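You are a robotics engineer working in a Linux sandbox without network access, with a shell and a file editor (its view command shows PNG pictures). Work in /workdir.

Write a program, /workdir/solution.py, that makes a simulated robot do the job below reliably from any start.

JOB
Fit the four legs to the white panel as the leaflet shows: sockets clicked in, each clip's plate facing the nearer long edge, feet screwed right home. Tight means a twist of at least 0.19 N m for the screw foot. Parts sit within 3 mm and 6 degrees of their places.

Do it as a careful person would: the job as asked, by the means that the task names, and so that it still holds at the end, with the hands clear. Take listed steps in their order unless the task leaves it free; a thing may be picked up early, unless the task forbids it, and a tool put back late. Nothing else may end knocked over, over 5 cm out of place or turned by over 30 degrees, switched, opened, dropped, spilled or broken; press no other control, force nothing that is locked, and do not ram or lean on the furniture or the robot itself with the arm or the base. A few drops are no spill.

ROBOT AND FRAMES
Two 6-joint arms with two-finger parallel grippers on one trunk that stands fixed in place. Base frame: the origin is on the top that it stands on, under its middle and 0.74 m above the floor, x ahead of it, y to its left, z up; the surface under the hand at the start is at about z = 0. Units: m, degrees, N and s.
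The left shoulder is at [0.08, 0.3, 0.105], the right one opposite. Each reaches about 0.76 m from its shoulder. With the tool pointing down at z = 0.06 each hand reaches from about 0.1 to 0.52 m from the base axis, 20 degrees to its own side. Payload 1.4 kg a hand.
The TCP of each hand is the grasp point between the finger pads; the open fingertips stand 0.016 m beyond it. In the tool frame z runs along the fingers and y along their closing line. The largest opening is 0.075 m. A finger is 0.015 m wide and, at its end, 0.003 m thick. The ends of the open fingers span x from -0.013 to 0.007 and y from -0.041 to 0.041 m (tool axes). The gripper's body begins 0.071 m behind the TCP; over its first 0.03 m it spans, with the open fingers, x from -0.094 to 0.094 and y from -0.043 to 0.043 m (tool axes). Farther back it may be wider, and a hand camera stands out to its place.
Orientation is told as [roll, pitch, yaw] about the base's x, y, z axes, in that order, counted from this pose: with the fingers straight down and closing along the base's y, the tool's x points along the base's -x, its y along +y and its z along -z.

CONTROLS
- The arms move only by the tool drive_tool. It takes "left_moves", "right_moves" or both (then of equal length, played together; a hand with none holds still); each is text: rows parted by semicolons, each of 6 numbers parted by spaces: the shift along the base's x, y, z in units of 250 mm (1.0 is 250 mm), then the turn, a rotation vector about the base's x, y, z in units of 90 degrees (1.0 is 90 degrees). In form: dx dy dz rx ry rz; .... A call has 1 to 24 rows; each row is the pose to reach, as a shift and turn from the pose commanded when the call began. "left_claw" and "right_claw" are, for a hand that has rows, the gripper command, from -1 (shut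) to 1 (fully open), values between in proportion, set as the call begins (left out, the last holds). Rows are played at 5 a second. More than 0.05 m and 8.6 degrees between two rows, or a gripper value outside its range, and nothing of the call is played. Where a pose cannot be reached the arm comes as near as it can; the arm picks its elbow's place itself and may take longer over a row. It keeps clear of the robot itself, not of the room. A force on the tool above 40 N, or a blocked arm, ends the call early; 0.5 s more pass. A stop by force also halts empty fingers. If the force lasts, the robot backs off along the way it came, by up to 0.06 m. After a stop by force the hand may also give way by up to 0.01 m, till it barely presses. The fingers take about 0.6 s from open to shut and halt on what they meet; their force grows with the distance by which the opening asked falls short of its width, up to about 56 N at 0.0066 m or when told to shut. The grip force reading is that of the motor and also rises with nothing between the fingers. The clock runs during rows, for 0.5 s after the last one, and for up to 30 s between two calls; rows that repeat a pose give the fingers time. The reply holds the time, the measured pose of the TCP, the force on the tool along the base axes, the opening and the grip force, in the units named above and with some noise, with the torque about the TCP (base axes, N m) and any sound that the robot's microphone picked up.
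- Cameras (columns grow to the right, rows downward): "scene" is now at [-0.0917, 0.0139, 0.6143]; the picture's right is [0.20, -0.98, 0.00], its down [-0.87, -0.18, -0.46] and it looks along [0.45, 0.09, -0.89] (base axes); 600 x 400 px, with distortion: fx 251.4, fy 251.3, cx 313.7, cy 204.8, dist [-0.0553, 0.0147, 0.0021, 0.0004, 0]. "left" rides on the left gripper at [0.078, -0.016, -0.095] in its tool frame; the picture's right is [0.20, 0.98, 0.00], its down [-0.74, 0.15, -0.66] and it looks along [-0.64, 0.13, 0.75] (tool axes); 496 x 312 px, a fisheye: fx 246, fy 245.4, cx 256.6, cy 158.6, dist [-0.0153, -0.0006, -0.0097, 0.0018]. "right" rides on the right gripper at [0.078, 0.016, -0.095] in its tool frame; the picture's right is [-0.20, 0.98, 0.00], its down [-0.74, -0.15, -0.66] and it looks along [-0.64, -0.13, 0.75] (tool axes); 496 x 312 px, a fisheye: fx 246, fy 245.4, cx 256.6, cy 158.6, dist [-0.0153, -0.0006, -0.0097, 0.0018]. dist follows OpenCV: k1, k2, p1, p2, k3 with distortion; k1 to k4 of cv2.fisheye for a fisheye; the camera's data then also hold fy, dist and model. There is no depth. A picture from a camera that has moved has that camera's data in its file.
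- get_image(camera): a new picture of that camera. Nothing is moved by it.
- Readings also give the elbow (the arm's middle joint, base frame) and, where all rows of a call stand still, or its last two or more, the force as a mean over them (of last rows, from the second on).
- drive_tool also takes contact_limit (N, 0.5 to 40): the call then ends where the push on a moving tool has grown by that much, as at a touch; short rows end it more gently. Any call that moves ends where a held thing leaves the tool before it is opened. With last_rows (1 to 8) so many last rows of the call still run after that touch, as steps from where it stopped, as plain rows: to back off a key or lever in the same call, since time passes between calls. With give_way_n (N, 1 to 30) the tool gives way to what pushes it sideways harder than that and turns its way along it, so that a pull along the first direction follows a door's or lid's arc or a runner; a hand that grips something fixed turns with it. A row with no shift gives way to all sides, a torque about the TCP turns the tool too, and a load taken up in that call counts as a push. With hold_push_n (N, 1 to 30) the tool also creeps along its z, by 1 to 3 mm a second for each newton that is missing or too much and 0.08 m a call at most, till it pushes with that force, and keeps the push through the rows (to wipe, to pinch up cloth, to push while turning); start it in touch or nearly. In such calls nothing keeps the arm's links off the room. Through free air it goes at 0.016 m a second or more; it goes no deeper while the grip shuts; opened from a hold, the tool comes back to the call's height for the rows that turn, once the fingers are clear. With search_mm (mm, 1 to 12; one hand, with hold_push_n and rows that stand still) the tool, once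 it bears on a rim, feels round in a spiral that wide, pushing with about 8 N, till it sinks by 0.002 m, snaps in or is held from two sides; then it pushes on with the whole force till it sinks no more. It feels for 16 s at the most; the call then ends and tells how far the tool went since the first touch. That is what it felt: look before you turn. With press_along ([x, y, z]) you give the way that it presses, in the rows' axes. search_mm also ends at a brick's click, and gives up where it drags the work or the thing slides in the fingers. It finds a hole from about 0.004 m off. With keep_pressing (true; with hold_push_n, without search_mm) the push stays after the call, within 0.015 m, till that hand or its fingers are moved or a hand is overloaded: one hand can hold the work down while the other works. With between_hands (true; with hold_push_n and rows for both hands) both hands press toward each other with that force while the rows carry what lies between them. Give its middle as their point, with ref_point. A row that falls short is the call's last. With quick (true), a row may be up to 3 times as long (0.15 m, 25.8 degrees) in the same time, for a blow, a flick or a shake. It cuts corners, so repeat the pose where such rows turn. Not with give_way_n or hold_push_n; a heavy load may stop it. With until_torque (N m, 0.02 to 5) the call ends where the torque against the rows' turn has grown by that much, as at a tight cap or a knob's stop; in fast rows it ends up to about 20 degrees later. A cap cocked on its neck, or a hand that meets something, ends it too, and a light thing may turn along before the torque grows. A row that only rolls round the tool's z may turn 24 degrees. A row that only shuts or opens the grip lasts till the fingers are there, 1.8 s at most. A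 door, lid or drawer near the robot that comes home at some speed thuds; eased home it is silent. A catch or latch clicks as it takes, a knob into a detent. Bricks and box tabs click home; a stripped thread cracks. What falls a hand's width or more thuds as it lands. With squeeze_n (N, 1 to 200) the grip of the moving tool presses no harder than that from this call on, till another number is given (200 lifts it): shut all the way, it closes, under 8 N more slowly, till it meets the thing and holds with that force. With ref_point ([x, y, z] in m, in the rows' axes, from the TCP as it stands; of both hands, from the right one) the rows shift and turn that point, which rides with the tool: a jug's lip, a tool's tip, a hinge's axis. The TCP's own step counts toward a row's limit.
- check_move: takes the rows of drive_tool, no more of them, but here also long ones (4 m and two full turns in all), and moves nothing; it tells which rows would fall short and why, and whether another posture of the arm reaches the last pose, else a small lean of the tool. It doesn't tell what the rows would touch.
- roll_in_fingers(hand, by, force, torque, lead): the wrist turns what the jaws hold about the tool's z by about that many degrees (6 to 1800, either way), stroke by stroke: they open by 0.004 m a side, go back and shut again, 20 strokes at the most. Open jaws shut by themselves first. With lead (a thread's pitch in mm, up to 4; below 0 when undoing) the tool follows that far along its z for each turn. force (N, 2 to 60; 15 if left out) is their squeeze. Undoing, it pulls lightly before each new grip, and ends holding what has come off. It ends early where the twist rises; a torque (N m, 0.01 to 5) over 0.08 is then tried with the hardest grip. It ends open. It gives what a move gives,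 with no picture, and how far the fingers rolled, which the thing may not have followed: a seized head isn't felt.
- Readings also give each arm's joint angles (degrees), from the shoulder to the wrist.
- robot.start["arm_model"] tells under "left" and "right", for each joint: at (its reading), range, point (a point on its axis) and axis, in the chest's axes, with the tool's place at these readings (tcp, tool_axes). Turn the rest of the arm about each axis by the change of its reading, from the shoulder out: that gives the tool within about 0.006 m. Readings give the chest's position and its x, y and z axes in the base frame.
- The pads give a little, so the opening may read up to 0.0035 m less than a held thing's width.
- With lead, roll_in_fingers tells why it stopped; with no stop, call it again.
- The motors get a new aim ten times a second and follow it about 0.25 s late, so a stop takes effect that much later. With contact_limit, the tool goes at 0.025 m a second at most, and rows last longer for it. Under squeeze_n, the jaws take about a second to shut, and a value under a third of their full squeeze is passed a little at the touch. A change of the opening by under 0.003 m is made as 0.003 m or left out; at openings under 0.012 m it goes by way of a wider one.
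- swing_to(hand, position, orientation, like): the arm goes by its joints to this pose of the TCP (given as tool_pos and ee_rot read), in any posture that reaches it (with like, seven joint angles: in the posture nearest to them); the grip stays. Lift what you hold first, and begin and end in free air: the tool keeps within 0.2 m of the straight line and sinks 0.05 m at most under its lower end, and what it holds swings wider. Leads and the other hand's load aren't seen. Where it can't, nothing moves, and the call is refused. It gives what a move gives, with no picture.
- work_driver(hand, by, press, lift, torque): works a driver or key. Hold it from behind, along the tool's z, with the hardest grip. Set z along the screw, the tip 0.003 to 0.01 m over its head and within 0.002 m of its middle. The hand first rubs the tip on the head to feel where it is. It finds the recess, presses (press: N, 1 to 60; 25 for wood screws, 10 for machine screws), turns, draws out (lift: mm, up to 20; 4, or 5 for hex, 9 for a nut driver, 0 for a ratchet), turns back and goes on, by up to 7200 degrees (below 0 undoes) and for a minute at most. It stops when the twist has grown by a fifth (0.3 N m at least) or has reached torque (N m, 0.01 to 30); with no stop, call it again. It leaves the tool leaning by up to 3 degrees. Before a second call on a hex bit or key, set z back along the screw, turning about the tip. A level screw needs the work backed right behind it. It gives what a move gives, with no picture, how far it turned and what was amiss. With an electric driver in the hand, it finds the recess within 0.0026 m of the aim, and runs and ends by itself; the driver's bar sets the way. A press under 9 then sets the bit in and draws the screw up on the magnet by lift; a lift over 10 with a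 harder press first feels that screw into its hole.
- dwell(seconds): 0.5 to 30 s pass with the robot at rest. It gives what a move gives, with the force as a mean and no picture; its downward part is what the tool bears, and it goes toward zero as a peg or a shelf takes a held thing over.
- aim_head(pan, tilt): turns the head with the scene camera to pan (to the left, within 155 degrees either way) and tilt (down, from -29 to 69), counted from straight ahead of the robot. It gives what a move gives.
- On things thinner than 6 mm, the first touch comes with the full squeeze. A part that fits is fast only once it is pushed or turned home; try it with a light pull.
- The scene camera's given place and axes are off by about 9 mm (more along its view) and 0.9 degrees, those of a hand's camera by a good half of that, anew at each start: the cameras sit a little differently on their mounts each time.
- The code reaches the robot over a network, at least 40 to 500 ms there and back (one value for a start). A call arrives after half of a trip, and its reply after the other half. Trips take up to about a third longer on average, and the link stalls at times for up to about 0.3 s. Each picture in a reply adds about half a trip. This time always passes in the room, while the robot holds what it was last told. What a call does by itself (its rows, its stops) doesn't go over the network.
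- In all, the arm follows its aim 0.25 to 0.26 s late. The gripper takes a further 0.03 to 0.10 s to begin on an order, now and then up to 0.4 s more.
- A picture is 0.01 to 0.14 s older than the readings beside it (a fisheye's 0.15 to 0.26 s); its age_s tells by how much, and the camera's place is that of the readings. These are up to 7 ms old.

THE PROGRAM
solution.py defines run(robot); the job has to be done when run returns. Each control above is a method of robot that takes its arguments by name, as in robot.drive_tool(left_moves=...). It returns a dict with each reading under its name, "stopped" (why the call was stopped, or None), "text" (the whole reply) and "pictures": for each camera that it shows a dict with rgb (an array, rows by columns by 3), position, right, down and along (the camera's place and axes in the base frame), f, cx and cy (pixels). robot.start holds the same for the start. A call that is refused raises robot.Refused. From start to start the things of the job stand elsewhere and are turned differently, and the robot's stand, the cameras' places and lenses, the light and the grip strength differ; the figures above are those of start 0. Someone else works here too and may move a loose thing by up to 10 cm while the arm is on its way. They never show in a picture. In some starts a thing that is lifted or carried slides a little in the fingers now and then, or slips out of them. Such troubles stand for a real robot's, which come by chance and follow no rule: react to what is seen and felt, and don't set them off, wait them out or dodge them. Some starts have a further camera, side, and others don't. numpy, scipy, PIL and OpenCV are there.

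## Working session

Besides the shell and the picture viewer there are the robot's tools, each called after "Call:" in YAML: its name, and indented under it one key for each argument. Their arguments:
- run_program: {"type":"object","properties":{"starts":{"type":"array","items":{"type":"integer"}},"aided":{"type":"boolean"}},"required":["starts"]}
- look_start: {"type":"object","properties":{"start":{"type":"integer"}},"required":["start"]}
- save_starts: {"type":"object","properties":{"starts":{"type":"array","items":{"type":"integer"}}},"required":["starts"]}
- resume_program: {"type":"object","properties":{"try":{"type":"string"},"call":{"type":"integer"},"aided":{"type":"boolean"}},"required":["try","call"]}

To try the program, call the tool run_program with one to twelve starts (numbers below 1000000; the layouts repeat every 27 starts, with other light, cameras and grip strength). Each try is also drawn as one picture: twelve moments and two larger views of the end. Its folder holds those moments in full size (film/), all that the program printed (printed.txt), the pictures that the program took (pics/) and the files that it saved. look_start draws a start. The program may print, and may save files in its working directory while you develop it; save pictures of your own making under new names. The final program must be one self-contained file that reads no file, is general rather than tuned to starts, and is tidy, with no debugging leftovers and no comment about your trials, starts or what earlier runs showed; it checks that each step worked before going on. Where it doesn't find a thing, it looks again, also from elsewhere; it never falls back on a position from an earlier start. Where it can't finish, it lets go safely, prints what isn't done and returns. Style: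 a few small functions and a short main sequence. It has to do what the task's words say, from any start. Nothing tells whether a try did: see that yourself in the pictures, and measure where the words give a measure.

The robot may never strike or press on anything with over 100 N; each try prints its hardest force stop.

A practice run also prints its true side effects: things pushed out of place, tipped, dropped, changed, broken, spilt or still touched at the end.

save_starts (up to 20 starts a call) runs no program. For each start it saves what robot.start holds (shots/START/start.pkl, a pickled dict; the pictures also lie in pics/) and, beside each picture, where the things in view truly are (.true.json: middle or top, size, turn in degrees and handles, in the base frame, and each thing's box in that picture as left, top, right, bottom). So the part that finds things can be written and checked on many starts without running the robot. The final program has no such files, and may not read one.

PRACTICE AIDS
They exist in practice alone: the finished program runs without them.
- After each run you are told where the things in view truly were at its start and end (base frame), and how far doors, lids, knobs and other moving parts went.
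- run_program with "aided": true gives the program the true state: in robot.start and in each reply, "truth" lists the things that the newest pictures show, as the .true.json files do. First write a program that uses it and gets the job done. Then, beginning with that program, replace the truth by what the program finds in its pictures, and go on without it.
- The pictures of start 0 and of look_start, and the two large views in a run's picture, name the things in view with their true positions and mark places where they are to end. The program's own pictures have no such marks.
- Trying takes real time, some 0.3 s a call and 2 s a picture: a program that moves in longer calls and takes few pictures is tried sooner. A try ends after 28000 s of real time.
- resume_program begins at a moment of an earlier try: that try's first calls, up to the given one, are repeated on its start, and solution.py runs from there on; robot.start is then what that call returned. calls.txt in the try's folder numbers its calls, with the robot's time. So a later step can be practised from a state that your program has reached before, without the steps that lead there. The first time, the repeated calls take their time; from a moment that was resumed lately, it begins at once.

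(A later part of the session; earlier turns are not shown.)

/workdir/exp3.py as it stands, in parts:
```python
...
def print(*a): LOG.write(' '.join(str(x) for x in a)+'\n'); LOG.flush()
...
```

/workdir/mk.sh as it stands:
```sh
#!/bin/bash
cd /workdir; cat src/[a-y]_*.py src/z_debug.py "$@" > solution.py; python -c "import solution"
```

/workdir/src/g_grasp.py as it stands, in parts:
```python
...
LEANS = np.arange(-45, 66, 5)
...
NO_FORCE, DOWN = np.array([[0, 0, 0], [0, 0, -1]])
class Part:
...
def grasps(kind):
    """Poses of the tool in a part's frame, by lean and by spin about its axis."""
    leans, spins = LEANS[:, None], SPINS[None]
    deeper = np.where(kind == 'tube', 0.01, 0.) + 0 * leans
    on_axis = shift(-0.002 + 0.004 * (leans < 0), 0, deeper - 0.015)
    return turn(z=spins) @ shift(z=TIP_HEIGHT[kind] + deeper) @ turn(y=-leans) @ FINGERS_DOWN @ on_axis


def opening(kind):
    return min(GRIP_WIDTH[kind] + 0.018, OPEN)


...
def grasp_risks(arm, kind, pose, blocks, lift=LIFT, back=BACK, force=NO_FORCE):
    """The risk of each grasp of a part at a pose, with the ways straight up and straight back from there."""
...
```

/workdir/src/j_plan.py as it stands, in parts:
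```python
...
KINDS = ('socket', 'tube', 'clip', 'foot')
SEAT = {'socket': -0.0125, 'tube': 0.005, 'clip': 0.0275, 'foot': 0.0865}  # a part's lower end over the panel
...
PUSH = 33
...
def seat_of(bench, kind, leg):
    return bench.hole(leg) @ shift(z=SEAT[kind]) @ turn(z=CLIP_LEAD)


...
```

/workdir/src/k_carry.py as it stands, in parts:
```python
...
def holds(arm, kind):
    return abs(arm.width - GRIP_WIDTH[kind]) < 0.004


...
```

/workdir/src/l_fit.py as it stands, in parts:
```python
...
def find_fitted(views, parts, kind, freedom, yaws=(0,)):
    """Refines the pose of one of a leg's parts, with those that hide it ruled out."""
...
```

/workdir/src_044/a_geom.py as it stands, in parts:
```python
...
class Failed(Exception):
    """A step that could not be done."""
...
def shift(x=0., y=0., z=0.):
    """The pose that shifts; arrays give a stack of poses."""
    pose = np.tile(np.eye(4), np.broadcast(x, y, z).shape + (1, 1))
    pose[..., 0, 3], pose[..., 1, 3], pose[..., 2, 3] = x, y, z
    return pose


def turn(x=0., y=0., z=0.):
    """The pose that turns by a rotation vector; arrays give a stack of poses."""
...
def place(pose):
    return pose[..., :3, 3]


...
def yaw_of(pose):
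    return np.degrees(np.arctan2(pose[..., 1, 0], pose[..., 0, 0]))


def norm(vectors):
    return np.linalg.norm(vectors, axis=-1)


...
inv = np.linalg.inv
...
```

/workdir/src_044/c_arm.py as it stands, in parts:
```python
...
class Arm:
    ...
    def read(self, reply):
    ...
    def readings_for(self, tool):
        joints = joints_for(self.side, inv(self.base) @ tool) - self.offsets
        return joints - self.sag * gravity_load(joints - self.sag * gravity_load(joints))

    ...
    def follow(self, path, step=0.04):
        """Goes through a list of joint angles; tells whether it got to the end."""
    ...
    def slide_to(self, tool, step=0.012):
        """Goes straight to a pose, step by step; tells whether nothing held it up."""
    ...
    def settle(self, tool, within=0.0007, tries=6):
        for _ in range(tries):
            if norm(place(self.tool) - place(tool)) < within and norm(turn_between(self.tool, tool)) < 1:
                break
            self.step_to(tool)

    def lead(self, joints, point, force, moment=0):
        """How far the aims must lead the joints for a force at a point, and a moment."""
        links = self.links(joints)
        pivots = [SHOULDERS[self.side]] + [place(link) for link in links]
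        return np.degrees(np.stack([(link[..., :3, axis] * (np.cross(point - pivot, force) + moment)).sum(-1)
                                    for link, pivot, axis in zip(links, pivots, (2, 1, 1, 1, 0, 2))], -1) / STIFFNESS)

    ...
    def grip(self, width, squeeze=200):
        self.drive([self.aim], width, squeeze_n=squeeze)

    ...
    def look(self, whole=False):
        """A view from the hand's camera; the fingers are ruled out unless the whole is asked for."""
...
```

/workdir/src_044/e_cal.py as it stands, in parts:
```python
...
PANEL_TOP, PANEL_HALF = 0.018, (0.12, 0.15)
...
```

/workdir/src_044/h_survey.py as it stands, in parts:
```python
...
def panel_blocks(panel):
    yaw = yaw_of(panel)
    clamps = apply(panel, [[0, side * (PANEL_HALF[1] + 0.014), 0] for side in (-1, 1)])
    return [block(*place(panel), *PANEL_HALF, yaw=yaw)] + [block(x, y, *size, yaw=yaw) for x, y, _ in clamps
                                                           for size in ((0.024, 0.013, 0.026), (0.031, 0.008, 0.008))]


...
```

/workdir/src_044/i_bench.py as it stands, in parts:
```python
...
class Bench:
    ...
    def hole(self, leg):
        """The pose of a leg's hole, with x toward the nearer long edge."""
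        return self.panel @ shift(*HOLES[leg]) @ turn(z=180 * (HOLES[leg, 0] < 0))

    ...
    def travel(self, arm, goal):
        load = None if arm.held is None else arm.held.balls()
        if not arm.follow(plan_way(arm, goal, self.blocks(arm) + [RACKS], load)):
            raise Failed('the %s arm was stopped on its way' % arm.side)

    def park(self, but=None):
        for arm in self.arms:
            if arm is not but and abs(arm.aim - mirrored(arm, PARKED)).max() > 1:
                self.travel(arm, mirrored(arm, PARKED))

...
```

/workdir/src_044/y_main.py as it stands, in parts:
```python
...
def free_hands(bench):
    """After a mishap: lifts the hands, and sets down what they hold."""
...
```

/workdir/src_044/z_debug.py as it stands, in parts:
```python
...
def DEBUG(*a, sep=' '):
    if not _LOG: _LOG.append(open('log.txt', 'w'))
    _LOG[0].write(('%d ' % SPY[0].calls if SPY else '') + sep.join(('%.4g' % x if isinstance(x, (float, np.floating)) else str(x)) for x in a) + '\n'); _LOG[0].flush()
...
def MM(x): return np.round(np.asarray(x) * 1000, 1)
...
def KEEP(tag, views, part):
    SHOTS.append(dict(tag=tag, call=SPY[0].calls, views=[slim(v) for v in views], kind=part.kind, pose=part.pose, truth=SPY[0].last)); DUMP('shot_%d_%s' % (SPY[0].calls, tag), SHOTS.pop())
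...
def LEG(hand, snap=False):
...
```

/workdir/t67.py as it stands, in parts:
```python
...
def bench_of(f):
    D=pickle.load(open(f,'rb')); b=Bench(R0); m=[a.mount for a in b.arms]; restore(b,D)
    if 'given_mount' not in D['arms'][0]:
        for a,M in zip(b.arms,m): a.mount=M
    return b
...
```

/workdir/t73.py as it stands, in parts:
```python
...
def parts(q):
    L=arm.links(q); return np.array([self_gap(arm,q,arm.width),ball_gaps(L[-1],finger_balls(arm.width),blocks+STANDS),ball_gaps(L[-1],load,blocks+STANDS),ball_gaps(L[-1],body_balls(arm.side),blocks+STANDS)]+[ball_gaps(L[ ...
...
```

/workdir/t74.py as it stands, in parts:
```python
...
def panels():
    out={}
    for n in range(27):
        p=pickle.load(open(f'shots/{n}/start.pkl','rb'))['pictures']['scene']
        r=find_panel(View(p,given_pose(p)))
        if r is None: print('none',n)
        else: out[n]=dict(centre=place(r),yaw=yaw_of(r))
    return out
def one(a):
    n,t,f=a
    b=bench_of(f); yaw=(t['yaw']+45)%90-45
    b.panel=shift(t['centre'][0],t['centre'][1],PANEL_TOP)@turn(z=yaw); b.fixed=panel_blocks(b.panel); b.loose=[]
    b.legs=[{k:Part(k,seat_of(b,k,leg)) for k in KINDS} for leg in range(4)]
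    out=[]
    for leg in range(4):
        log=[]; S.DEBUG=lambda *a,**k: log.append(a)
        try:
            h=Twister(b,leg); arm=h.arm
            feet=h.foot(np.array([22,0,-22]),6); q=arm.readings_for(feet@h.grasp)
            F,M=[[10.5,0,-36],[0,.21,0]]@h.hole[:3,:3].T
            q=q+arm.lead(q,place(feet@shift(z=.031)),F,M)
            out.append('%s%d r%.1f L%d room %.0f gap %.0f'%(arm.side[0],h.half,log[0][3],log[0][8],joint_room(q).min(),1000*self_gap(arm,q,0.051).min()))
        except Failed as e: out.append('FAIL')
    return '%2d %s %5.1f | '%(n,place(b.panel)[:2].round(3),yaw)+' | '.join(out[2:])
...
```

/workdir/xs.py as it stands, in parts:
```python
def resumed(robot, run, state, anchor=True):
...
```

```bash
cd /workdir; cat > src/m_screw.py <<'EOF'
# ---------------------------------------------------------------- screwing a foot home

HOME = 0.0775  # the lower end of a foot that is home, over the panel
THREAD = 1150  # degrees that run a foot down, with some to spare
TIGHT = 0.19 + 0.03  # as the wrist feels it, with its own friction
AMPLY_TIGHT = 0.25


class Twister:
    """A hand at a leg's foot. The tube stands loose in its socket, and only friction keeps it from turning along:
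    pressing down is enough to run the foot in, and for the last twist the tube is also tipped and wedged over, best
    toward the clip's plate. Tipped away from the plate, it takes the clip along."""

    def __init__(self, bench, leg):
        self.hole, self.parts = bench.hole(leg), bench.legs[leg]
        self.angle = self.give = self.tilt = self.way = self.wedge = 0
        self.arm, self.half, self.wedging_way, self.grasp, self.above = self.choose_grasp(bench)

    def choose_grasp(self, bench):
        """The arm, half of its stroke, the way to wedge the tube, the grasp and the pose from which it is reached."""
        def risks_over(half, tilt=0, way=0, lift=0, force=NO_FORCE):
            risk = grasp_risks(arm, 'foot', self.foot(0, tilt, way), blocks, lift, 0, (self.hole @ turn(z=way))[:3, :3] @ force)
            return [ndimage.maximum_filter1d(risk, 2 * k + 1, mode='wrap') for k in half]

        entry = np.searchsorted(LEANS, np.maximum(LEANS, 15))  # an upright hand cannot rise far near the shoulder
        choices = []
        for arm in bench.arms:
            blocks = bench.blocks(arm, self.parts['foot'])
            always = np.maximum(risks_over([0], lift=0.035)[0][entry], *risks_over([2], 6, 180, force=10 * DOWN))
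            turning = risks_over(range(7), force=18 * DOWN)
            for way in WAYS:
                wedging, = risks_over([2], 6, way, force=[11, 0, -36])
                for half in 3, 4, 5, 6:
                    risk = np.max([always, wedging, turning[half]], 0) + 24 / half + abs(way) / 60
                    choices.append((risk.min(), arm, 10 * half, way, *np.unravel_index(risk.argmin(), risk.shape)))
        risk, arm, half, way, lean, spin = min(choices, key=lambda choice: choice[0])
        if risk == np.inf:
            raise Failed('a foot cannot be turned')
        DEBUG('screw', 'risk', risk - 240 / half, arm.side, 'half', half, 'way', way, 'lean', LEANS[lean], arm.readings_for(self.foot(0) @ grasps('foot')[lean, spin]).round())
        return arm, half, way, grasps('foot')[lean, spin], shift(z=0.035) @ self.foot(0) @ grasps('foot')[entry[lean], spin]

    def foot(self, angles, tilt=0, way=0):
        """The foot's pose, with the tube tipped over its lower edge some way round from the nearer long edge."""
        edge = turn(z=way) @ shift(0.016, 0, SEAT['tube'])
        return self.hole @ edge @ turn(y=tilt) @ inv(edge) @ shift(z=HOME - 0.0015) @ turn(z=angles)

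    def go(self, end, push=0, step=0.04):
        """Turns the hand about the leg, pressing on the foot."""
        feet = self.foot(np.linspace(self.angle, end, 2 + int(abs(end - self.angle) / 10))[1:], self.tilt, self.way)
        joints, self.angle = self.arm.readings_for(feet @ self.grasp), end
        force, moment = [[self.wedge, 0, -push], [0, 0.02 * self.wedge, 0]] @ (self.hole @ turn(z=self.way))[:3, :3].T
        if not self.arm.follow(joints + self.give + self.arm.lead(joints, place(feet @ shift(z=0.031)), force, moment), step):
            raise Failed('the hand was stopped while it turned a foot')

    def twist(self):
        """The twist that the hand feels about the foot."""
        cap = place(self.arm.tool @ inv(self.grasp) @ shift(z=0.031))
        return (self.arm.torque + np.cross(place(self.arm.tool) - cap, self.arm.force))[2]

    def take(self, angle, push):
        """Grips the foot with the hand turned by an angle, and presses on it."""
        self.go(angle)
        self.arm.settle(self.foot(angle) @ self.grasp, 0.0015, 2)
        self.arm.grip(0)
        if not holds(self.arm, 'foot'):
            raise Failed('the fingers missed a foot')
        self.go(angle, push, 0.015)

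    def tip(self, push, tilt, way, wedge=0):
        self.give = self.arm.joints - self.arm.readings_for(self.foot(self.angle) @ self.grasp)
        self.tilt, self.way, self.wedge = tilt, way, wedge
        self.go(self.angle, push, 0.005)

    def release(self):
        """Lets go; a leg that was tipped is first pressed straight into the panel again."""
        if self.tilt:
            self.tilt = self.wedge = 0
            self.go(self.angle, 28, 0.01)
            DEBUG('   pressed', self.arm.force)
        self.give = 0
        self.go(self.angle, 2, 0.015)
        self.arm.grip(opening('foot'))

    def run_down(self):
        """One stroke; gives the degrees that the foot went."""
        self.take(self.half, 18)
        self.go(-self.half, 18)
        DEBUG('   stroke', self.twist(), self.arm.force, MM(place(self.arm.tool) - place(self.foot(self.angle) @ self.grasp)))
        self.release()
        return 2 * self.half - 7

    def tighten(self, wedge):
        """One stroke against the thread's end; gives the twist that the foot stood."""
        push, twists = PUSH, []
        self.take(22, 26)
        self.tip(push, 6, self.wedging_way, wedge)
        for angle in range(18, -23, -4):
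            push = np.clip(push + 0.6 * (PUSH - norm(self.arm.force)), 25, 42)
            self.go(angle, push)
            twists.append(self.twist())
            if sum(twists[-6:]) / 6 > AMPLY_TIGHT:
                break
        DEBUG('   tighten', wedge, push, np.mean(twists[-6:]), np.round(twists, 2), self.arm.force, MM(place(self.arm.tool) - place(self.foot(self.angle, 6, self.way) @ self.grasp)), LEG(self, True))
        self.release()
        return np.mean(twists[-6:])

    def find_clip(self):
        """Looks from both sides how far the clip's plate faces askew."""
        views = []
        for angle in sorted([-self.half, self.half], key=lambda angle: abs(angle - self.angle)):
            self.go(angle)
            views.append(self.arm.look())
        pose, score = find_fitted(views, self.parts, 'clip', [0.0015] * 3 + [1, 1, 6], range(-24, 13, 6))
        if score < 0.36:
            pose, score = find_fitted(views, self.parts, 'clip', [0.0015] * 3 + [1, 1, 6], range(-177, 180, 6))
        DEBUG('  clip', score, yaw_of(inv(self.hole) @ pose), MM(place(pose) - place(self.parts['clip'].pose)), LEG(self))
        KEEP('clip', views, Part('clip', pose))
        if score < 0.25:
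            raise Failed('a clip is not to be seen on its leg')
        return yaw_of(inv(self.hole) @ pose)

    def straighten_clip(self):
        """Turns the clip toward the edge, tipping the tube farther while it does not follow; gives what is left."""
        askew, tilt = self.find_clip(), 5.5
        for _ in range(8):
            if abs(askew) < 2.5:
                break
            before, start = askew, np.clip(askew / 2, -20, 20)
            self.take(start, 8.5)
            self.tip(10, tilt, askew + 180)
            self.go(-start, 10)
            DEBUG('   turn', start, tilt, self.twist(), self.arm.force, LEG(self, True))
            self.release()
            askew = self.find_clip()
            tilt = min(tilt + 0.4 * ((before - askew) / start < 0.8), 7.1)
        return askew


WAYS = 0, -30, 30, -60, 60


def screw_home(bench, leg):
    """Runs a foot down, tightens it, and turns the clip to face the edge."""
    hand = Twister(bench, leg)
    arm, twists = hand.arm, [0]
    bench.park(but=arm)
    arm.grip(opening('foot'))
    bench.travel(arm, arm.readings_for(hand.above))
    if not arm.slide_to(hand.foot(0) @ hand.grasp):
        raise Failed('the fingers met something at a foot')
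    for wedge in 9, 10.5, 12, 13.5:
        if bench.thread_left[leg] is not None and twists[-1] < AMPLY_TIGHT:
            while bench.thread_left[leg] > 0:
                bench.thread_left[leg] -= hand.run_down()
            twists.append(hand.tighten(wedge))
            bench.thread_left[leg] = 200 * (twists[-1] < 0.1)
    if twists[1:] and max(twists) < TIGHT:
        raise Failed('a foot does not come tight')
    bench.thread_left[leg] = None
    hand.parts['foot'].pose = hand.hole @ shift(z=HOME)
    askew = hand.straighten_clip()
    hand.go(0)
    arm.slide_to(hand.above)
    if abs(askew) > 4.5:
        raise Failed('a clip stays askew')
    bench.finished.append(leg)


EOF
python - <<'EOF'
s=open('t74.py').read()
s=s.replace("h.foot(np.array([22,0,-22]),6)","h.foot(np.array([22,0,-22]),6,h.wedging_way)").replace("@h.hole[:3,:3].T","@(h.hole@turn(z=h.wedging_way))[:3,:3].T").replace("L%d room","w%d L%d room").replace("log[0][3],log[0][8]","log[0][2],h.wedging_way,log[0][9]")
open('t74.py','w').write(s)
EOF
./mk.sh; time python t74.py
cat p.py; grep -n "screw leg\|CHECKP" runs/044_start313/log.txt | tail -14
```

```text
 0 [0.344 0.156]   0.0 | l60 r2.0 w0 L10 room 6 gap 67 | l60 r2.5 w60 L10 room 10 gap 34
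 1 [0.264 0.18 ]   0.0 | l60 r1.4 w0 L5 room 9 gap 65 | l60 r3.2 w60 L5 room 6 gap 10
 2 [0.332 0.096]   0.0 | l60 r1.7 w0 L10 room 9 gap 71 | l60 r1.7 w0 L0 room 6 gap 37
 3 [0.328 0.252]   0.0 | l60 r1.9 w30 L5 room 10 gap 68 | l60 r2.4 w-60 L10 room 11 gap 25
 4 [0.28  0.212]   0.0 | l60 r1.3 w0 L0 room 10 gap 75 | l60 r2.6 w60 L5 room 7 gap 13
 5 [0.284 0.084]   0.0 | r60 r1.4 w0 L5 room 10 gap 54 | l60 r1.9 w30 L5 room 9 gap 41
 6 [0.356 0.136]   0.0 | l60 r1.9 w0 L10 room 7 gap 85 | l60 r2.2 w30 L5 room 7 gap 36
 7 [0.34  0.236]   0.0 | l60 r1.9 w30 L10 room 11 gap 61 | l60 r2.5 w-60 L10 room 10 gap 26
 8 [0.336 0.152]   0.0 | l60 r1.6 w0 L5 room 8 gap 87 | l60 r2.2 w30 L0 room 6 gap 38
 9 [0.332 0.148]   0.0 | l60 r1.7 w0 L10 room 9 gap 75 | l60 r2.2 w30 L5 room 6 gap 22
10 [0.292 0.1  ]   0.0 | l60 r1.4 w0 L5 room 9 gap 52 | l60 r1.7 w0 L0 room 6 gap 20
11 [0.336 0.144]   0.0 | r60 r1.9 w0 L15 room 10 gap 59 | l60 r2.4 w60 L10 room 10 gap 38
12 [0.336 0.244]   0.0 | l60 r2.0 w30 L5 room 9 gap 68 | l60 r2.5 w-60 L10 room 10 gap 26
13 [0.336 0.26 ]   0.0 | l60 r1.8 w30 L5 room 10 gap 70 | l60 r2.2 w-30 L5 room 7 gap 27
14 [0.336 0.144]   0.0 | l60 r1.6 w0 L5 room 9 gap 94 | l60 r1.9 w30 L0 room 8 gap 45
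15 [0.26  0.204]   0.0 | l60 r1.6 w0 L5 room 9 gap 45 | FAIL
16 [0.34  0.156]   0.0 | l60 r1.5 w0 L5 room 9 gap 99 | l60 r1.8 w30 L0 room 8 gap 47
17 [0.324 0.104]   0.0 | r60 r1.6 w0 L10 room 10 gap 69 | l60 r2.0 w30 L5 room 9 gap 35
18 [0.332 0.204]   0.0 | l60 r1.7 w0 L5 room 8 gap 59 | l60 r2.5 w-60 L5 room 9 gap 29
19 [0.308 0.236]   0.0 | l60 r1.9 w0 L5 room 6 gap 35 | l60 r2.6 w-60 L5 room 9 gap 23
20 [0.336 0.148]   0.0 | l60 r1.7 w0 L5 room 7 gap 92 | l60 r2.2 w30 L5 room 7 gap 24
21 [0.288 0.224]   0.0 | l60 r1.6 w0 L5 room 8 gap 40 | l60 r2.6 w-60 L5 room 8 gap 14
22 [0.328 0.248]   0.0 | l60 r1.5 w0 L0 room 7 gap 58 | l60 r2.0 w-30 L0 room 7 gap 33
23 [0.328 0.148]   0.0 | r60 r1.9 w0 L10 room 7 gap 67 | l60 r2.4 w60 L10 room 10 gap 33
24 [0.316 0.084]   0.0 | r60 r1.7 w0 L10 room 8 gap 71 | l60 r2.0 w30 L5 room 7 gap 40
25 [0.34 0.14]   0.0 | l60 r1.7 w0 L10 room 9 gap 81 | l60 r2.1 w30 L5 room 7 gap 28
26 [0.352 0.156]   0.0 | l60 r1.6 w0 L5 room 8 gap 95 | l60 r2.0 w0 L0 room 6 gap 31
STATE, LEGNO, PLAN = 885, 2, [(37, 6, 5, 0.2), (37, 6, 7, 0.2), (37, 6, 9, 0.2), (37, 6, 11, 0.2), (37, 6, 13, 0.2), (37, 6, 7, 0.6), (37, 6, 7, 1.0)]
375:1405 CHECKPOINT
376:1405 screw leg 2 risk 0.8291 left half 60 lean 10 [-53.  10.  89.  68.  -1.  -0.]
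398:1613 CHECKPOINT
399:1613 screw leg 2 risk 0.8291 left half 60 lean 10 [-53.  10.  89.  68.  -1.  -0.]
407:1679 CHECKPOINT
427:1723 CHECKPOINT
428:1723 screw leg 1 risk 0.7296 left half 60 lean 15 [-9.  9. 90. 62. -0.  3.]
447:1879 CHECKPOINT
467:1931 CHECKPOINT
468:1931 screw leg 0 risk 1.214 left half 60 lean 25 [-37.  17.  82.  52.   1.   5.]
491:2127 CHECKPOINT
526:2221 CHECKPOINT
527:2221 screw leg 3 risk 0.7752 left half 60 lean 10 [-15. -16. 113.  69.  -1.  -2.]
542:2340 CHECKPOINT
real	0m25.158s
user	0m45.663s
sys	0m0.120s
```

```bash
cd /workdir; cat > t75.py <<'EOF'
from t74 import *
P=panels(); fs=[sorted(glob.glob(d+'/state_*.pkl'))[0] for d in sorted(glob.glob('runs/044_start*'))]
def go(a):
    n,f=a; t=P[n]
    b=bench_of(f)
    b.panel=shift(t['centre'][0],t['centre'][1],PANEL_TOP); b.fixed=panel_blocks(b.panel); b.loose=[]
    b.legs=[{k:Part(k,seat_of(b,k,leg)) for k in KINDS} for leg in range(4)]
    h=Twister.__new__(Twister); h.hole=b.hole(3); h.parts=b.legs[3]
    out=''
    for arm in b.arms:
        blocks=b.blocks(arm,h.parts['foot'])
        def R(half,tilt=0,way=0,lift=0,force=NO_FORCE):
            r=grasp_risks(arm,'foot',h.foot(0,tilt,way),blocks,lift,0,(h.hole@turn(z=way))[:3,:3]@force)
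            r=ndimage.maximum_filter1d(r,2*half+1,mode='wrap').min(1); ok=LEANS[np.isfinite(r)]
            return '%d..%d'%(ok.min(),ok.max()) if len(ok) else '-'
        out+=' %s enter %s turn %s clip %s wedge '%(arm.side[0],R(0,lift=.035),R(3,force=18*DOWN),R(2,6,180,force=10*DOWN))+' '.join('%d:%s'%(w,R(2,6,w,force=[11,0,-36])) for w in (0,30,60,90,-60,-90,120,180))
    return '%d %s'%(n,out)
for l in Pool(2).map(go,[(n,f) for n in (15,1) for f in fs[:6]]): print(l)
EOF
python t75.py; grep -h "^[0-9]* cal" runs/044_start312/log.txt | cut -c1-120
```

```text
15  l enter 15..40 turn 0..15 clip 5..35 wedge 0:- 30:- 60:0..0 90:0..15 -60:0..5 -90:5..20 120:5..25 180:5..30 r enter - turn - clip - wedge 0:- 30:- 60:- 90:- -60:- -90:- 120:- 180:-
15  l enter 10..40 turn -5..20 clip 0..35 wedge 0:- 30:-5..-5 60:-5..0 90:0..20 -60:-5..5 -90:0..20 120:0..30 180:0..30 r enter - turn - clip - wedge 0:- 30:- 60:- 90:- -60:- -90:- 120:- 180:-
15  l enter 10..45 turn -10..25 clip 0..35 wedge 0:-10..-10 30:-10..-5 60:-10..5 90:-10..25 -60:-10..10 -90:-10..25 120:-5..30 180:0..35 r enter - turn - clip - wedge 0:- 30:- 60:- 90:- -60:- -90:- 120:- 180:-
15  l enter 15..40 turn 0..15 clip 5..40 wedge 0:- 30:- 60:0..0 90:0..20 -60:0..5 -90:0..20 120:0..30 180:5..30 r enter - turn - clip - wedge 0:- 30:- 60:- 90:- -60:- -90:- 120:- 180:-
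15  l enter 5..45 turn -10..25 clip -5..45 wedge 0:-15..-10 30:-15..-5 60:-10..5 90:-15..25 -60:-10..10 -90:-10..25 120:-10..35 180:-5..35 r enter - turn - clip - wedge 0:- 30:- 60:- 90:- -60:- -90:- 120:- 180:-
15  l enter 10..45 turn -5..20 clip 0..35 wedge 0:- 30:- 60:-5..0 90:0..20 -60:-5..10 -90:0..20 120:0..30 180:0..30 r enter - turn - clip - wedge 0:- 30:- 60:- 90:- -60:- -90:- 120:- 180:-
1  l enter 15..45 turn 0..15 clip 5..35 wedge 0:- 30:- 60:0..5 90:0..20 -60:0..0 -90:0..15 120:5..30 180:5..30 r enter - turn - clip - wedge 0:- 30:- 60:- 90:- -60:- -90:- 120:- 180:-
1  l enter 10..45 turn -5..20 clip 0..35 wedge 0:-10..-10 30:-5..-5 60:-5..10 90:0..25 -60:-5..5 -90:-5..20 120:0..35 180:0..35 r enter - turn - clip - wedge 0:- 30:- 60:- 90:- -60:- -90:- 120:- 180:-
1  l enter 5..45 turn -10..25 clip 0..40 wedge 0:-15..-10 30:-10..-5 60:-10..10 90:-10..30 -60:-10..5 -90:-10..20 120:-5..35 180:0..40 r enter - turn - clip - wedge 0:- 30:- 60:- 90:- -60:- -90:- 120:- 180:-
1  l enter 10..45 turn 0..20 clip 5..40 wedge 0:- 30:-5..-5 60:0..5 90:0..25 -60:-5..5 -90:0..15 120:0..30 180:5..30 r enter - turn - clip - wedge 0:- 30:- 60:- 90:- -60:- -90:- 120:- 180:-
1  l enter 5..45 turn -15..30 clip -5..40 wedge 0:-15..-10 30:-15..0 60:-15..15 90:-15..30 -60:-15..5 -90:-15..25 120:-15..35 180:-5..40 r enter - turn - clip - wedge 0:- 30:- 60:- 90:- -60:- -90:- 120:- 180:-
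1  l enter 10..45 turn -5..25 clip 0..35 wedge 0:-10..-10 30:-5..-5 60:-5..10 90:0..25 -60:-5..5 -90:-5..20 120:0..35 180:0..35 r enter - turn - clip - wedge 0:- 30:- 60:- 90:- -60:- -90:- 120:- 180:-
69 cal 0.2287 2538 [0.2819 0.2019 0.018 ] 0.3649 [[-0.   0.4 -0.5  0.4 -0.6  0.  -0.2  0.8  1.2  1.2 -1.7 -1.3 -0.6 -0.3
```

```bash
cd /workdir; ls runs | tail -4; grep -n "screw leg\|CHECKP" runs/044_start300/log.txt | tail -14;  cat runs/046*/calls.txt | head -3; head -5 runs/046*/log.txt; grep -l "^885 CHECKP" runs/044*/log.txt
```

```text
044_start313
044_start315
045_start313
046_start313
299:886 CHECKPOINT
333:981 CHECKPOINT
353:1033 CHECKPOINT
354:1033 screw leg 1 risk 0.9663 left half 60 lean 20 [ 9.  9. 92. 61.  1. -3.]
373:1194 CHECKPOINT
393:1245 CHECKPOINT
394:1245 screw leg 2 risk 0.9174 left half 60 lean 15 [-34.  -7. 108.  67.   1.  -6.]
409:1365 CHECKPOINT
429:1412 CHECKPOINT
430:1412 screw leg 3 risk 1.011 left half 60 lean 10 [ 14. -11. 111.  72.   2.   2.]
445:1537 CHECKPOINT
465:1590 CHECKPOINT
466:1590 screw leg 0 risk 1.127 left half 60 lean 20 [-22.  15.  85.  63.   1.  -4.]
481:1708 CHECKPOINT
1 1.1 s drive_tool
2 2.3 s drive_tool
3 4.6 s drive_tool
885 screw leg 2 risk 0.8291 left half 60 lean 10 [-53.  10.  89.  68.  -1.  -0.]
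898    stroke 60 -60 18 0 [0.09] [-0.5 -0.5 15.8] [ 0.6 -1.  -4.5] 
905    stroke 60 -60 18 0 [0.03] [-0.8  0.9 13.2] [ 0.6 -0.2 -4.6] 
913    stroke 60 -60 18 0 [0.03] [-1.3 -0.1 15.5] [ 0.9 -0.6 -3.8] 
920    stroke 60 -60 18 0 [0.05] [ 0.3  0.2 16.2] [ 0.1 -0.5 -3.7] 
runs/044_start313/log.txt
```

```bash
cd /workdir; grep  "screw leg\|CHECKP\|FAILED\|move " runs/044_start313/log.txt | cut -c1-130 | tail -52; cat xs.py | head -3
```

```text
159 CHECKPOINT
159 move socket leg 3 risk 1.499 left [0.2508 0.4738 0.0353] direct
211 CHECKPOINT
211 move socket leg 2 risk 1.702 left [0.1414 0.5432 0.0222] direct
260 CHECKPOINT
260 move socket leg 1 risk 1.768 left [0.2049 0.71   0.0227] direct
311 CHECKPOINT
311 move socket leg 0 risk 1.926 left [0.1778 0.4352 0.0204] direct
360 CHECKPOINT
360 move tube leg 2 risk 0.1068 left [0.0266 0.5723 0.0493] direct
411 CHECKPOINT
411 move tube leg 1 risk 0.2159 left [0.308  0.7236 0.0489] direct
458 CHECKPOINT
458 move tube leg 0 risk 0.2464 left [0.5443 0.4499 0.0459] direct
511 CHECKPOINT
511 move tube leg 3 risk 0.7824 left [0.4341 0.7069 0.0468] direct
567 CHECKPOINT
567 move clip leg 3 risk 1.885 left [ 0.2648 -0.0925  0.0345] direct
627 CHECKPOINT
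627 move clip leg 2 risk 2.812 right [ 0.3167 -0.3107  0.0359] direct
683 CHECKPOINT
683 move clip leg 0 risk 4.31 right [ 0.2822 -0.1594  0.0377] direct
737 CHECKPOINT
737 move clip leg None risk 4.912 right [ 0.2448 -0.2348  0.0371] [ 0.2644 -0.0924  0.0275]
775 move clip leg 1 risk 1.407 left [ 0.2643 -0.0922  0.0344] direct
833 CHECKPOINT
833 move foot leg 2 risk 0.2014 left [ 0.1575 -0.0669  0.0226] direct
885 CHECKPOINT
885 screw leg 2 risk 0.8291 left half 60 lean 10 [-53.  10.  89.  68.  -1.  -0.]
1068 FAILED a foot does not come tight
1159 CHECKPOINT
1159 screw leg 2 risk 0.8291 left half 60 lean 10 [-53.  10.  89.  68.  -1.  -0.]
1320 FAILED a clip stays askew
1405 CHECKPOINT
1405 screw leg 2 risk 0.8291 left half 60 lean 10 [-53.  10.  89.  68.  -1.  -0.]
1519 FAILED a clip stays askew
1613 CHECKPOINT
1613 screw leg 2 risk 0.8291 left half 60 lean 10 [-53.  10.  89.  68.  -1.  -0.]
1679 CHECKPOINT
1679 move foot leg 1 risk 0.4629 left [ 0.4061 -0.027   0.0205] direct
1723 CHECKPOINT
1723 screw leg 1 risk 0.7296 left half 60 lean 15 [-9.  9. 90. 62. -0.  3.]
1879 CHECKPOINT
1879 move foot leg 0 risk 0.7171 right [ 0.3092 -0.4295  0.0242] direct
1931 CHECKPOINT
1931 screw leg 0 risk 1.214 left half 60 lean 25 [-37.  17.  82.  52.   1.   5.]
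2127 CHECKPOINT
2127 move foot leg None risk 3.654 right [ 0.2125 -0.3514  0.0254] [ 0.13 -0.06  0.  ]
2170 move foot leg 3 risk 0.3516 left [ 0.1299 -0.0599  0.0216] direct
2221 CHECKPOINT
2221 screw leg 3 risk 0.7752 left half 60 lean 10 [-15. -16. 113.  69.  -1.  -2.]
2340 CHECKPOINT

def resumed(robot, run, state, anchor=True):
    import os
```

```bash
cd /workdir; sed -i 's/^WAYS = 0, -30, 30, -60, 60$/WAYS = 0, -30, 30, -60, 60, -90, 90/' src/m_screw.py; cat > x23.py <<'EOF'
@guarded
def run(robot):
    global WAYS
    bench = resumed(robot, '044', 885); leg = 2
    for way in 90, -90, 60, -30, 0:
        WAYS = (way,)
        try:
            screw_home(bench, leg)
        except Failed as e:
            DEBUG('FAILED', e); free_hands(bench)
        bench.thread_left[leg] = 0
EOF
./mk.sh xs.py x23.py
```

```text
(no output)
```

Call:
resume_program:
  try: "044_start313"
  call: 885
  aided: true

```text
start 313: the program ran to its end; ended at 2134 s after 697 calls; force stops 0; side effects: none; picture: runs/047_start313/film.png
truly, at the start (base frame, m): leg tube middle [0.042, 0.571, 0.048], turned -125.0 degrees; plinth clip middle [0.259, -0.095, 0.035], turned -90.0 degrees; leg tube middle [0.554, 0.44, 0.048], turned -113.0 degrees; plinth clip middle [0.287, -0.161, 0.038], turned 104.0 degrees; leg tube middle [0.452, 0.695, 0.048], turned -72.0 degrees; plinth clip middle [0.242, -0.243, 0.038], turned 0.0 degrees; leg tube middle [0.324, 0.715, 0.048], turned 35.0 degrees; plinth clip middle [0.309, -0.319, 0.035], turned -29.0 degrees; leg socket middle [0.191, 0.433, 0.02], turned 76.0 degrees; screw foot middle [0.408, -0.033, 0.019], turned -177.0 degrees; leg socket middle [0.265, 0.47, 0.034], turned -90.0 degrees; screw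 foot middle [0.206, -0.351, 0.02], turned 104.0 degrees; leg socket middle [0.157, 0.541, 0.02], turned 79.0 degrees; screw foot middle [0.159, -0.067, 0.019], turned -99.0 degrees; leg socket middle [0.225, 0.706, 0.02], turned 170.0 degrees; screw foot middle [0.301, -0.43, 0.019], turned 15.0 degrees
truly, at the end (base frame, m): leg tube middle [0.265, 0.05, 0.07], turned 149.0 degrees; plinth clip middle [0.258, 0.25, 0.055], turned -85.0 degrees; leg tube middle [0.405, 0.05, 0.071], turned -168.0 degrees; plinth clip middle [0.41, 0.05, 0.055], turned 96.0 degrees; leg tube middle [0.265, 0.25, 0.071], turned -124.0 degrees; plinth clip middle [0.412, 0.251, 0.055], turned 95.0 degrees; leg tube middle [0.405, 0.25, 0.071], turned -28.0 degrees; plinth clip middle [0.259, 0.05, 0.055], turned -91.0 degrees; leg socket middle [0.405, 0.05, 0.026], turned -28.0 degrees; screw foot middle [0.408, -0.033, 0.019], turned -177.0 degrees; leg socket middle [0.265, 0.25, 0.026], turned -124.0 degrees; screw foot middle [0.206, -0.351, 0.02], turned 104.0 degrees; leg socket middle [0.265, 0.05, 0.026], turned -136.0 degrees; screw foot middle [0.265, 0.05, 0.114], turned -14.0 degrees; leg socket middle [0.405, 0.25, 0.026], turned 87.0 degrees; screw foot middle [0.301, -0.43, 0.019], turned 15.0 degrees
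```

```bash
cd /workdir; grep -v " stroke " runs/047_start313/log.txt | cut -c1-230
```

```text
885 screw risk 2.607 left half 60 way 90 lean 25 [-52.  -5. 106.  50.   3.   9.]
984    tighten 9 34.25 0.2289 [0.11 0.15 0.17 0.2  0.19 0.2  0.19 0.27 0.24 0.26 0.21] [-2.1  6.7 31.2] [ -4.2  -2.  -10.3] c -22/3 f -4/7 s -64/2 t 153/7 z 0.115 rel 203
985    pressed [ 1.8 -0.9 26. ]
1004    tighten 10.5 34.38 0.2371 [0.15 0.19 0.26 0.24 0.23 0.26 0.22 0.23 0.24 0.24 0.23] [-1.2  6.6 33.7] [-3.4 -5.1 -9.6] c -55/3 f -48/8 s -75/3 t 114/8 z 0.115 rel 198
1005    pressed [ 0.  -1.1 26.4]
1024    tighten 12 33.68 0.2077 [0.12 0.25 0.21 0.29 0.23 0.18 0.15 0.21 0.22 0.26 0.23] [-1.1  8.1 31.6] [-3.5 -7.8 -9.8] c -96/4 f -93/9 s -87/4 t 70/9 z 0.115 rel 197
1025    pressed [ 1.5 -1.8 25.1]
1041    tighten 13.5 32.29 0.2536 [0.16 0.22 0.25 0.26 0.25 0.26 0.26 0.25] [-1.4  9.9 31. ] [ -3.  -6. -10.] c -125/4 f -126/8 s -97/3 t 37/8 z 0.115 rel 197
1042    pressed [ 1.2 -1.2 26.1]
1050   clip 0.5016 -126.6 [ 0.2 -0.3  0.5] c -128/0 f -127/0 s -97/0 t 36/0 z 0.114 rel 197
1056    turn -20 5.5 -0.102 [0.4 0.3 9. ] c -107/1 f -88/5 s -96/1 t 76/5 z 0.115 rel 196
1057    pressed [-0.7 -0.7 23.6]
1065   clip 0.4665 -104.1 [ 0.6 -1.  -0.1] c -105/0 f -87/0 s -95/0 t 77/0 z 0.114 rel 196
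1072    turn -20 5.5 -0.09781 [0.6 1.9 9.2] c -99/1 f -48/5 s -94/1 t 116/5 z 0.115 rel 196
1073    pressed [-0.1 -1.6 22.9]
1081   clip 0.4946 -97.53 [-0.  -1.1 -0.3] c -98/0 f -47/0 s -94/0 t 116/0 z 0.114 rel 197
1088    turn -20 5.9 -0.1341 [0.9 0.7 8.9] c -72/2 f -8/6 s -91/1 t 155/6 z 0.115 rel 197
1089    pressed [-0.2 -2.2 23.8]
1097   clip 0.5944 -69.52 [ 0.6 -1.1  0.9] c -71/0 f -7/0 s -91/0 t 156/0 z 0.114 rel 197
1104    turn -20 5.9 -0.1137 [0.  1.3 8.9] c -48/1 f 32/6 s -89/1 t -165/6 z 0.115 rel 197
1105    pressed [-0.9 -1.3 25.1]
1113   clip 0.4617 -47.06 [-0.1 -1.4  1. ] c -47/0 f 33/0 s -89/0 t -164/0 z 0.114 rel 197
1121    turn -20 5.9 -0.1404 [-0.2  0.3  9.1] c -13/1 f 71/5 s -87/1 t -125/5 z 0.115 rel 196
1122    pressed [-0.2 -0.8 24.7]
1130   clip 0.4443 -9.42 [ 0.1 -1.1  0.3] c -10/0 f 72/0 s -87/0 t -124/0 z 0.114 rel 196
1137    turn -4.71 5.9 -0.1114 [0.  1.1 9.9] c -3/1 f 80/6 s -86/1 t -116/6 z 0.115 rel 196
1138    pressed [-0.1 -0.5 23.8]
1146   clip 0.4351 -0.1674 [ 0.3 -0.7  0.4] c -2/0 f 81/0 s -86/0 t -115/0 z 0.114 rel 196
1151 screw risk 2.824 right half 60 way -90 lean 25 [59. 15. 86. 55.  1.  4.]
1175    tighten 9 34.38 0.235 [0.15 0.21 0.18 0.18 0.27 0.2  0.22 0.22 0.23 0.27 0.27] [-0.6 -8.6 33.2] [ -4.1   1.1 -10.8] c -30/3 f 39/7 s -99/3 t -157/7 z 0.115 rel 196
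1176    pressed [-1.2  1.  25.7]
1195    tighten 10.5 34.41 0.2145 [0.21 0.17 0.21 0.19 0.22 0.18 0.2  0.22 0.18 0.29 0.22] [ 0.4 -8.4 32.4] [-3.2  1.8 -9.6] c -50/3 f -4/7 s -111/2 t 160/7 z 0.115 rel 196
1196    pressed [-0.4  0.4 27.1]
1215    tighten 12 33.86 0.2121 [0.12 0.2  0.21 0.21 0.27 0.17 0.19 0.28 0.2  0.25 0.18] [ 1.  -8.9 30.8] [ -2.9   4.3 -10.3] c -67/4 f -47/8 s -122/4 t 116/8 z 0.115 rel 197
1216    pressed [-0.1  0.4 26.8]
1231    tighten 13.5 35.18 0.257 [0.18 0.27 0.23 0.25 0.28 0.22 0.28] [ 1.5 -8.1 31.7] [  1.   10.8 -10.8] c -79/7 f -75/12 s -132/6 t 88/12 z 0.116 rel 197
1232    pressed [-0.7  1.4 24.4]
1240   clip 0.5034 -80.22 [-0.2  1.7  1.8] c -81/3 f -79/3 s -132/3 t 84/3 z 0.115 rel 197
1248    turn -20 5.5 -0.07737 [-1.4 -0.3  7.2] c -80/2 f -40/3 s -132/2 t 124/3 z 0.115 rel 196
1249    pressed [ 1.2 -0.7 24.2]
1257   clip 0.5521 -79.27 [0.2 0.2 0.4] c -80/0 f -40/0 s -132/0 t 124/0 z 0.114 rel 196
1264    turn -20 5.9 -0.09319 [-0.5  0.8  8.2] c -59/2 f -1/6 s -129/1 t 163/6 z 0.115 rel 196
1265    pressed [-0.5 -0.2 23.6]
1273   clip 0.4265 -56.92 [ 0.2 -0.1  0.5] c -57/0 f 0/0 s -129/0 t 164/0 z 0.114 rel 196
1280    turn -20 5.9 -0.1069 [-1.3 -0.1  7.4] c -23/2 f 39/6 s -127/1 t -157/6 z 0.115 rel 196
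1281    pressed [ 0.4 -0.5 24. ]
1289   clip 0.3827 -20.84 [0.4 0.2 0.3] c -21/0 f 40/0 s -127/0 t -157/0 z 0.114 rel 197
1296    turn -10.42 5.9 -0.12 [-2.2 -0.1  7.2] c -5/2 f 60/6 s -121/1 t -136/6 z 0.115 rel 196
1297    pressed [ 1.9 -0.3 23.7]
1305   clip 0.4121 -2.537 [0.  0.1 0.3] c -4/0 f 61/0 s -121/0 t -136/0 z 0.114 rel 197
1312    turn -1.268 5.9 -0.08866 [-2.4 -0.7  8.8] c -2/1 f 63/6 s -120/1 t -134/6 z 0.115 rel 197
1313    pressed [ 0.4  0.6 25. ]
1321   clip 0.4125 -0.5285 [0.2 0.6 0. ] c -1/0 f 64/0 s -120/0 t -133/0 z 0.114 rel 197
1326 screw risk 2.308 left half 60 way 60 lean 20 [-52.   0. 100.  57.   6.  19.]
1346    tighten 9 33.79 0.2586 [0.11 0.2  0.27 0.34 0.24 0.24 0.21 0.26] [ 2.8  4.9 32.1] [ -5.2  -4.1 -10.4] c -18/3 f 33/7 s -128/2 t -164/7 z 0.115 rel 197
1347    pressed [ 0.2 -1.5 25.5]
1355   clip 0.39 -15.47 [ 0.4 -0.9  0.6] c -16/0 f 32/0 s -128/0 t -165/0 z 0.114 rel 197
1361    turn -7.733 5.5 -0.1514 [ 0.6 -0.5 10.7] c -16/0 f 46/5 s -128/0 t -151/5 z 0.115 rel 197
1362    pressed [-0.2 -0.5 23.7]
1370   clip 0.4065 -13.1 [ 0.2 -1.2  0.5] c -15/0 f 47/0 s -127/0 t -150/0 z 0.114 rel 197
1377    turn -6.548 5.9 -0.1497 [-0.1 -0.2 10.6] c -4/1 f 59/6 s -119/1 t -138/6 z 0.115 rel 197
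1378    pressed [-0.1 -1.2 22.5]
1386   clip 0.4766 -1.271 [ 0.3 -0.9  0.5] c -3/0 f 60/0 s -119/0 t -137/0 z 0.114 rel 197
1391 screw risk 2.225 right half 60 way -30 lean 15 [60. 26. 69. 71.  2.  4.]
1416    tighten 9 35.52 0.2536 [0.18 0.25 0.28 0.2  0.27 0.21 0.23 0.26 0.23 0.27 0.31] [ 7.3 -4.  32.4] [ -4.4  -1.  -10.5] c -11/2 f 19/6 s -127/1 t -178/6 z 0.115 rel 197
1417    pressed [ 0.1  1.3 25.7]
1425   clip 0.4651 -11.21 [-1.7  0.6 -0. ] c -12/0 f 17/0 s -127/0 t -180/0 z 0.114 rel 197
1433    turn -5.606 5.5 -0.1625 [-1.5  1.2 10.2] c -8/0 f 27/5 s -127/0 t -169/5 z 0.115 rel 196
1434    pressed [-1.1  0.5 25. ]
1442   clip 0.4063 -7.353 [ 0.7 -0.  -0.3] c -8/0 f 28/0 s -127/0 t -169/0 z 0.114 rel 197
1450    turn -3.676 5.9 -0.1726 [-1.5 -0.1  8.3] c -2/1 f 35/6 s -124/1 t -162/6 z 0.115 rel 197
1451    pressed [ 0.2  0.  24.1]
1459   clip 0.4339 -1.29 [0.6 0.1 0.4] c -2/0 f 35/0 s -124/0 t -161/0 z 0.114 rel 196
1464 screw risk 1.468 left half 60 way 0 lean 5 [-51.  14.  83.  74.  -2. -18.]
1487    tighten 9 39.1 0.2476 [0.13 0.27 0.22 0.3  0.19 0.21 0.23 0.21 0.25 0.34 0.23] [ 4.8  1.  33.6] [-4.7 -0.3 -9.8] c -11/2 f -6/6 s -132/1 t 158/6 z 0.115 rel 196
1488    pressed [-1.7  1.2 25.2]
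1506    tighten 10.5 37.66 0.2535 [0.11 0.23 0.27 0.22 0.24 0.26 0.23 0.26 0.29] [ 6.9  1.2 31.9] [-6.8  1.4 -8.8] c -18/2 f -42/6 s -138/1 t 121/6 z 0.115 rel 197
1507    pressed [-1.4  0.6 26.2]
1515   clip 0.4523 -18.18 [ 0.4 -0.8  1. ] c -18/0 f -45/0 s -139/0 t 119/0 z 0.114 rel 196
1522    turn -9.091 5.5 -0.1486 [-0.6  1.   9.3] c -6/1 f -28/5 s -138/1 t 135/5 z 0.115 rel 197
1523    pressed [ 0.4  1.2 25.3]
1531   clip 0.4411 -4.108 [ 0.7 -0.9  1.5] c -4/0 f -26/0 s -138/0 t 137/0 z 0.114 rel 197
1538    turn -2.054 5.5 -0.1114 [-2.  -0.3 10. ] c -4/0 f -24/5 s -138/0 t 139/5 z 0.115 rel 197
1539    pressed [ 0.2 -0.7 26. ]
1547   clip 0.4309 -3.127 [ 0.7 -0.5  1. ] c -4/0 f -22/0 s -137/0 t 141/0 z 0.114 rel 197
1553    turn -1.563 5.9 -0.07911 [-2.4  1.   7.5] c -4/0 f -21/5 s -137/0 t 143/5 z 0.115 rel 196
1554    pressed [-0.5  0.  25.2]
1562   clip 0.4354 -4.286 [ 0.5 -0.9  1.5] c -4/0 f -18/0 s -137/0 t 145/0 z 0.114 rel 197
1569    turn -2.143 6.3 -0.09873 [-2.1  1.2  8.8] c -2/1 f -16/6 s -136/1 t 147/6 z 0.115 rel 197
1570    pressed [-0.4  0.  25. ]
1578   clip 0.4519 -2.015 [ 0.4 -0.9  1.1] c -2/0 f -14/0 s -136/0 t 149/0 z 0.114 rel 197
```

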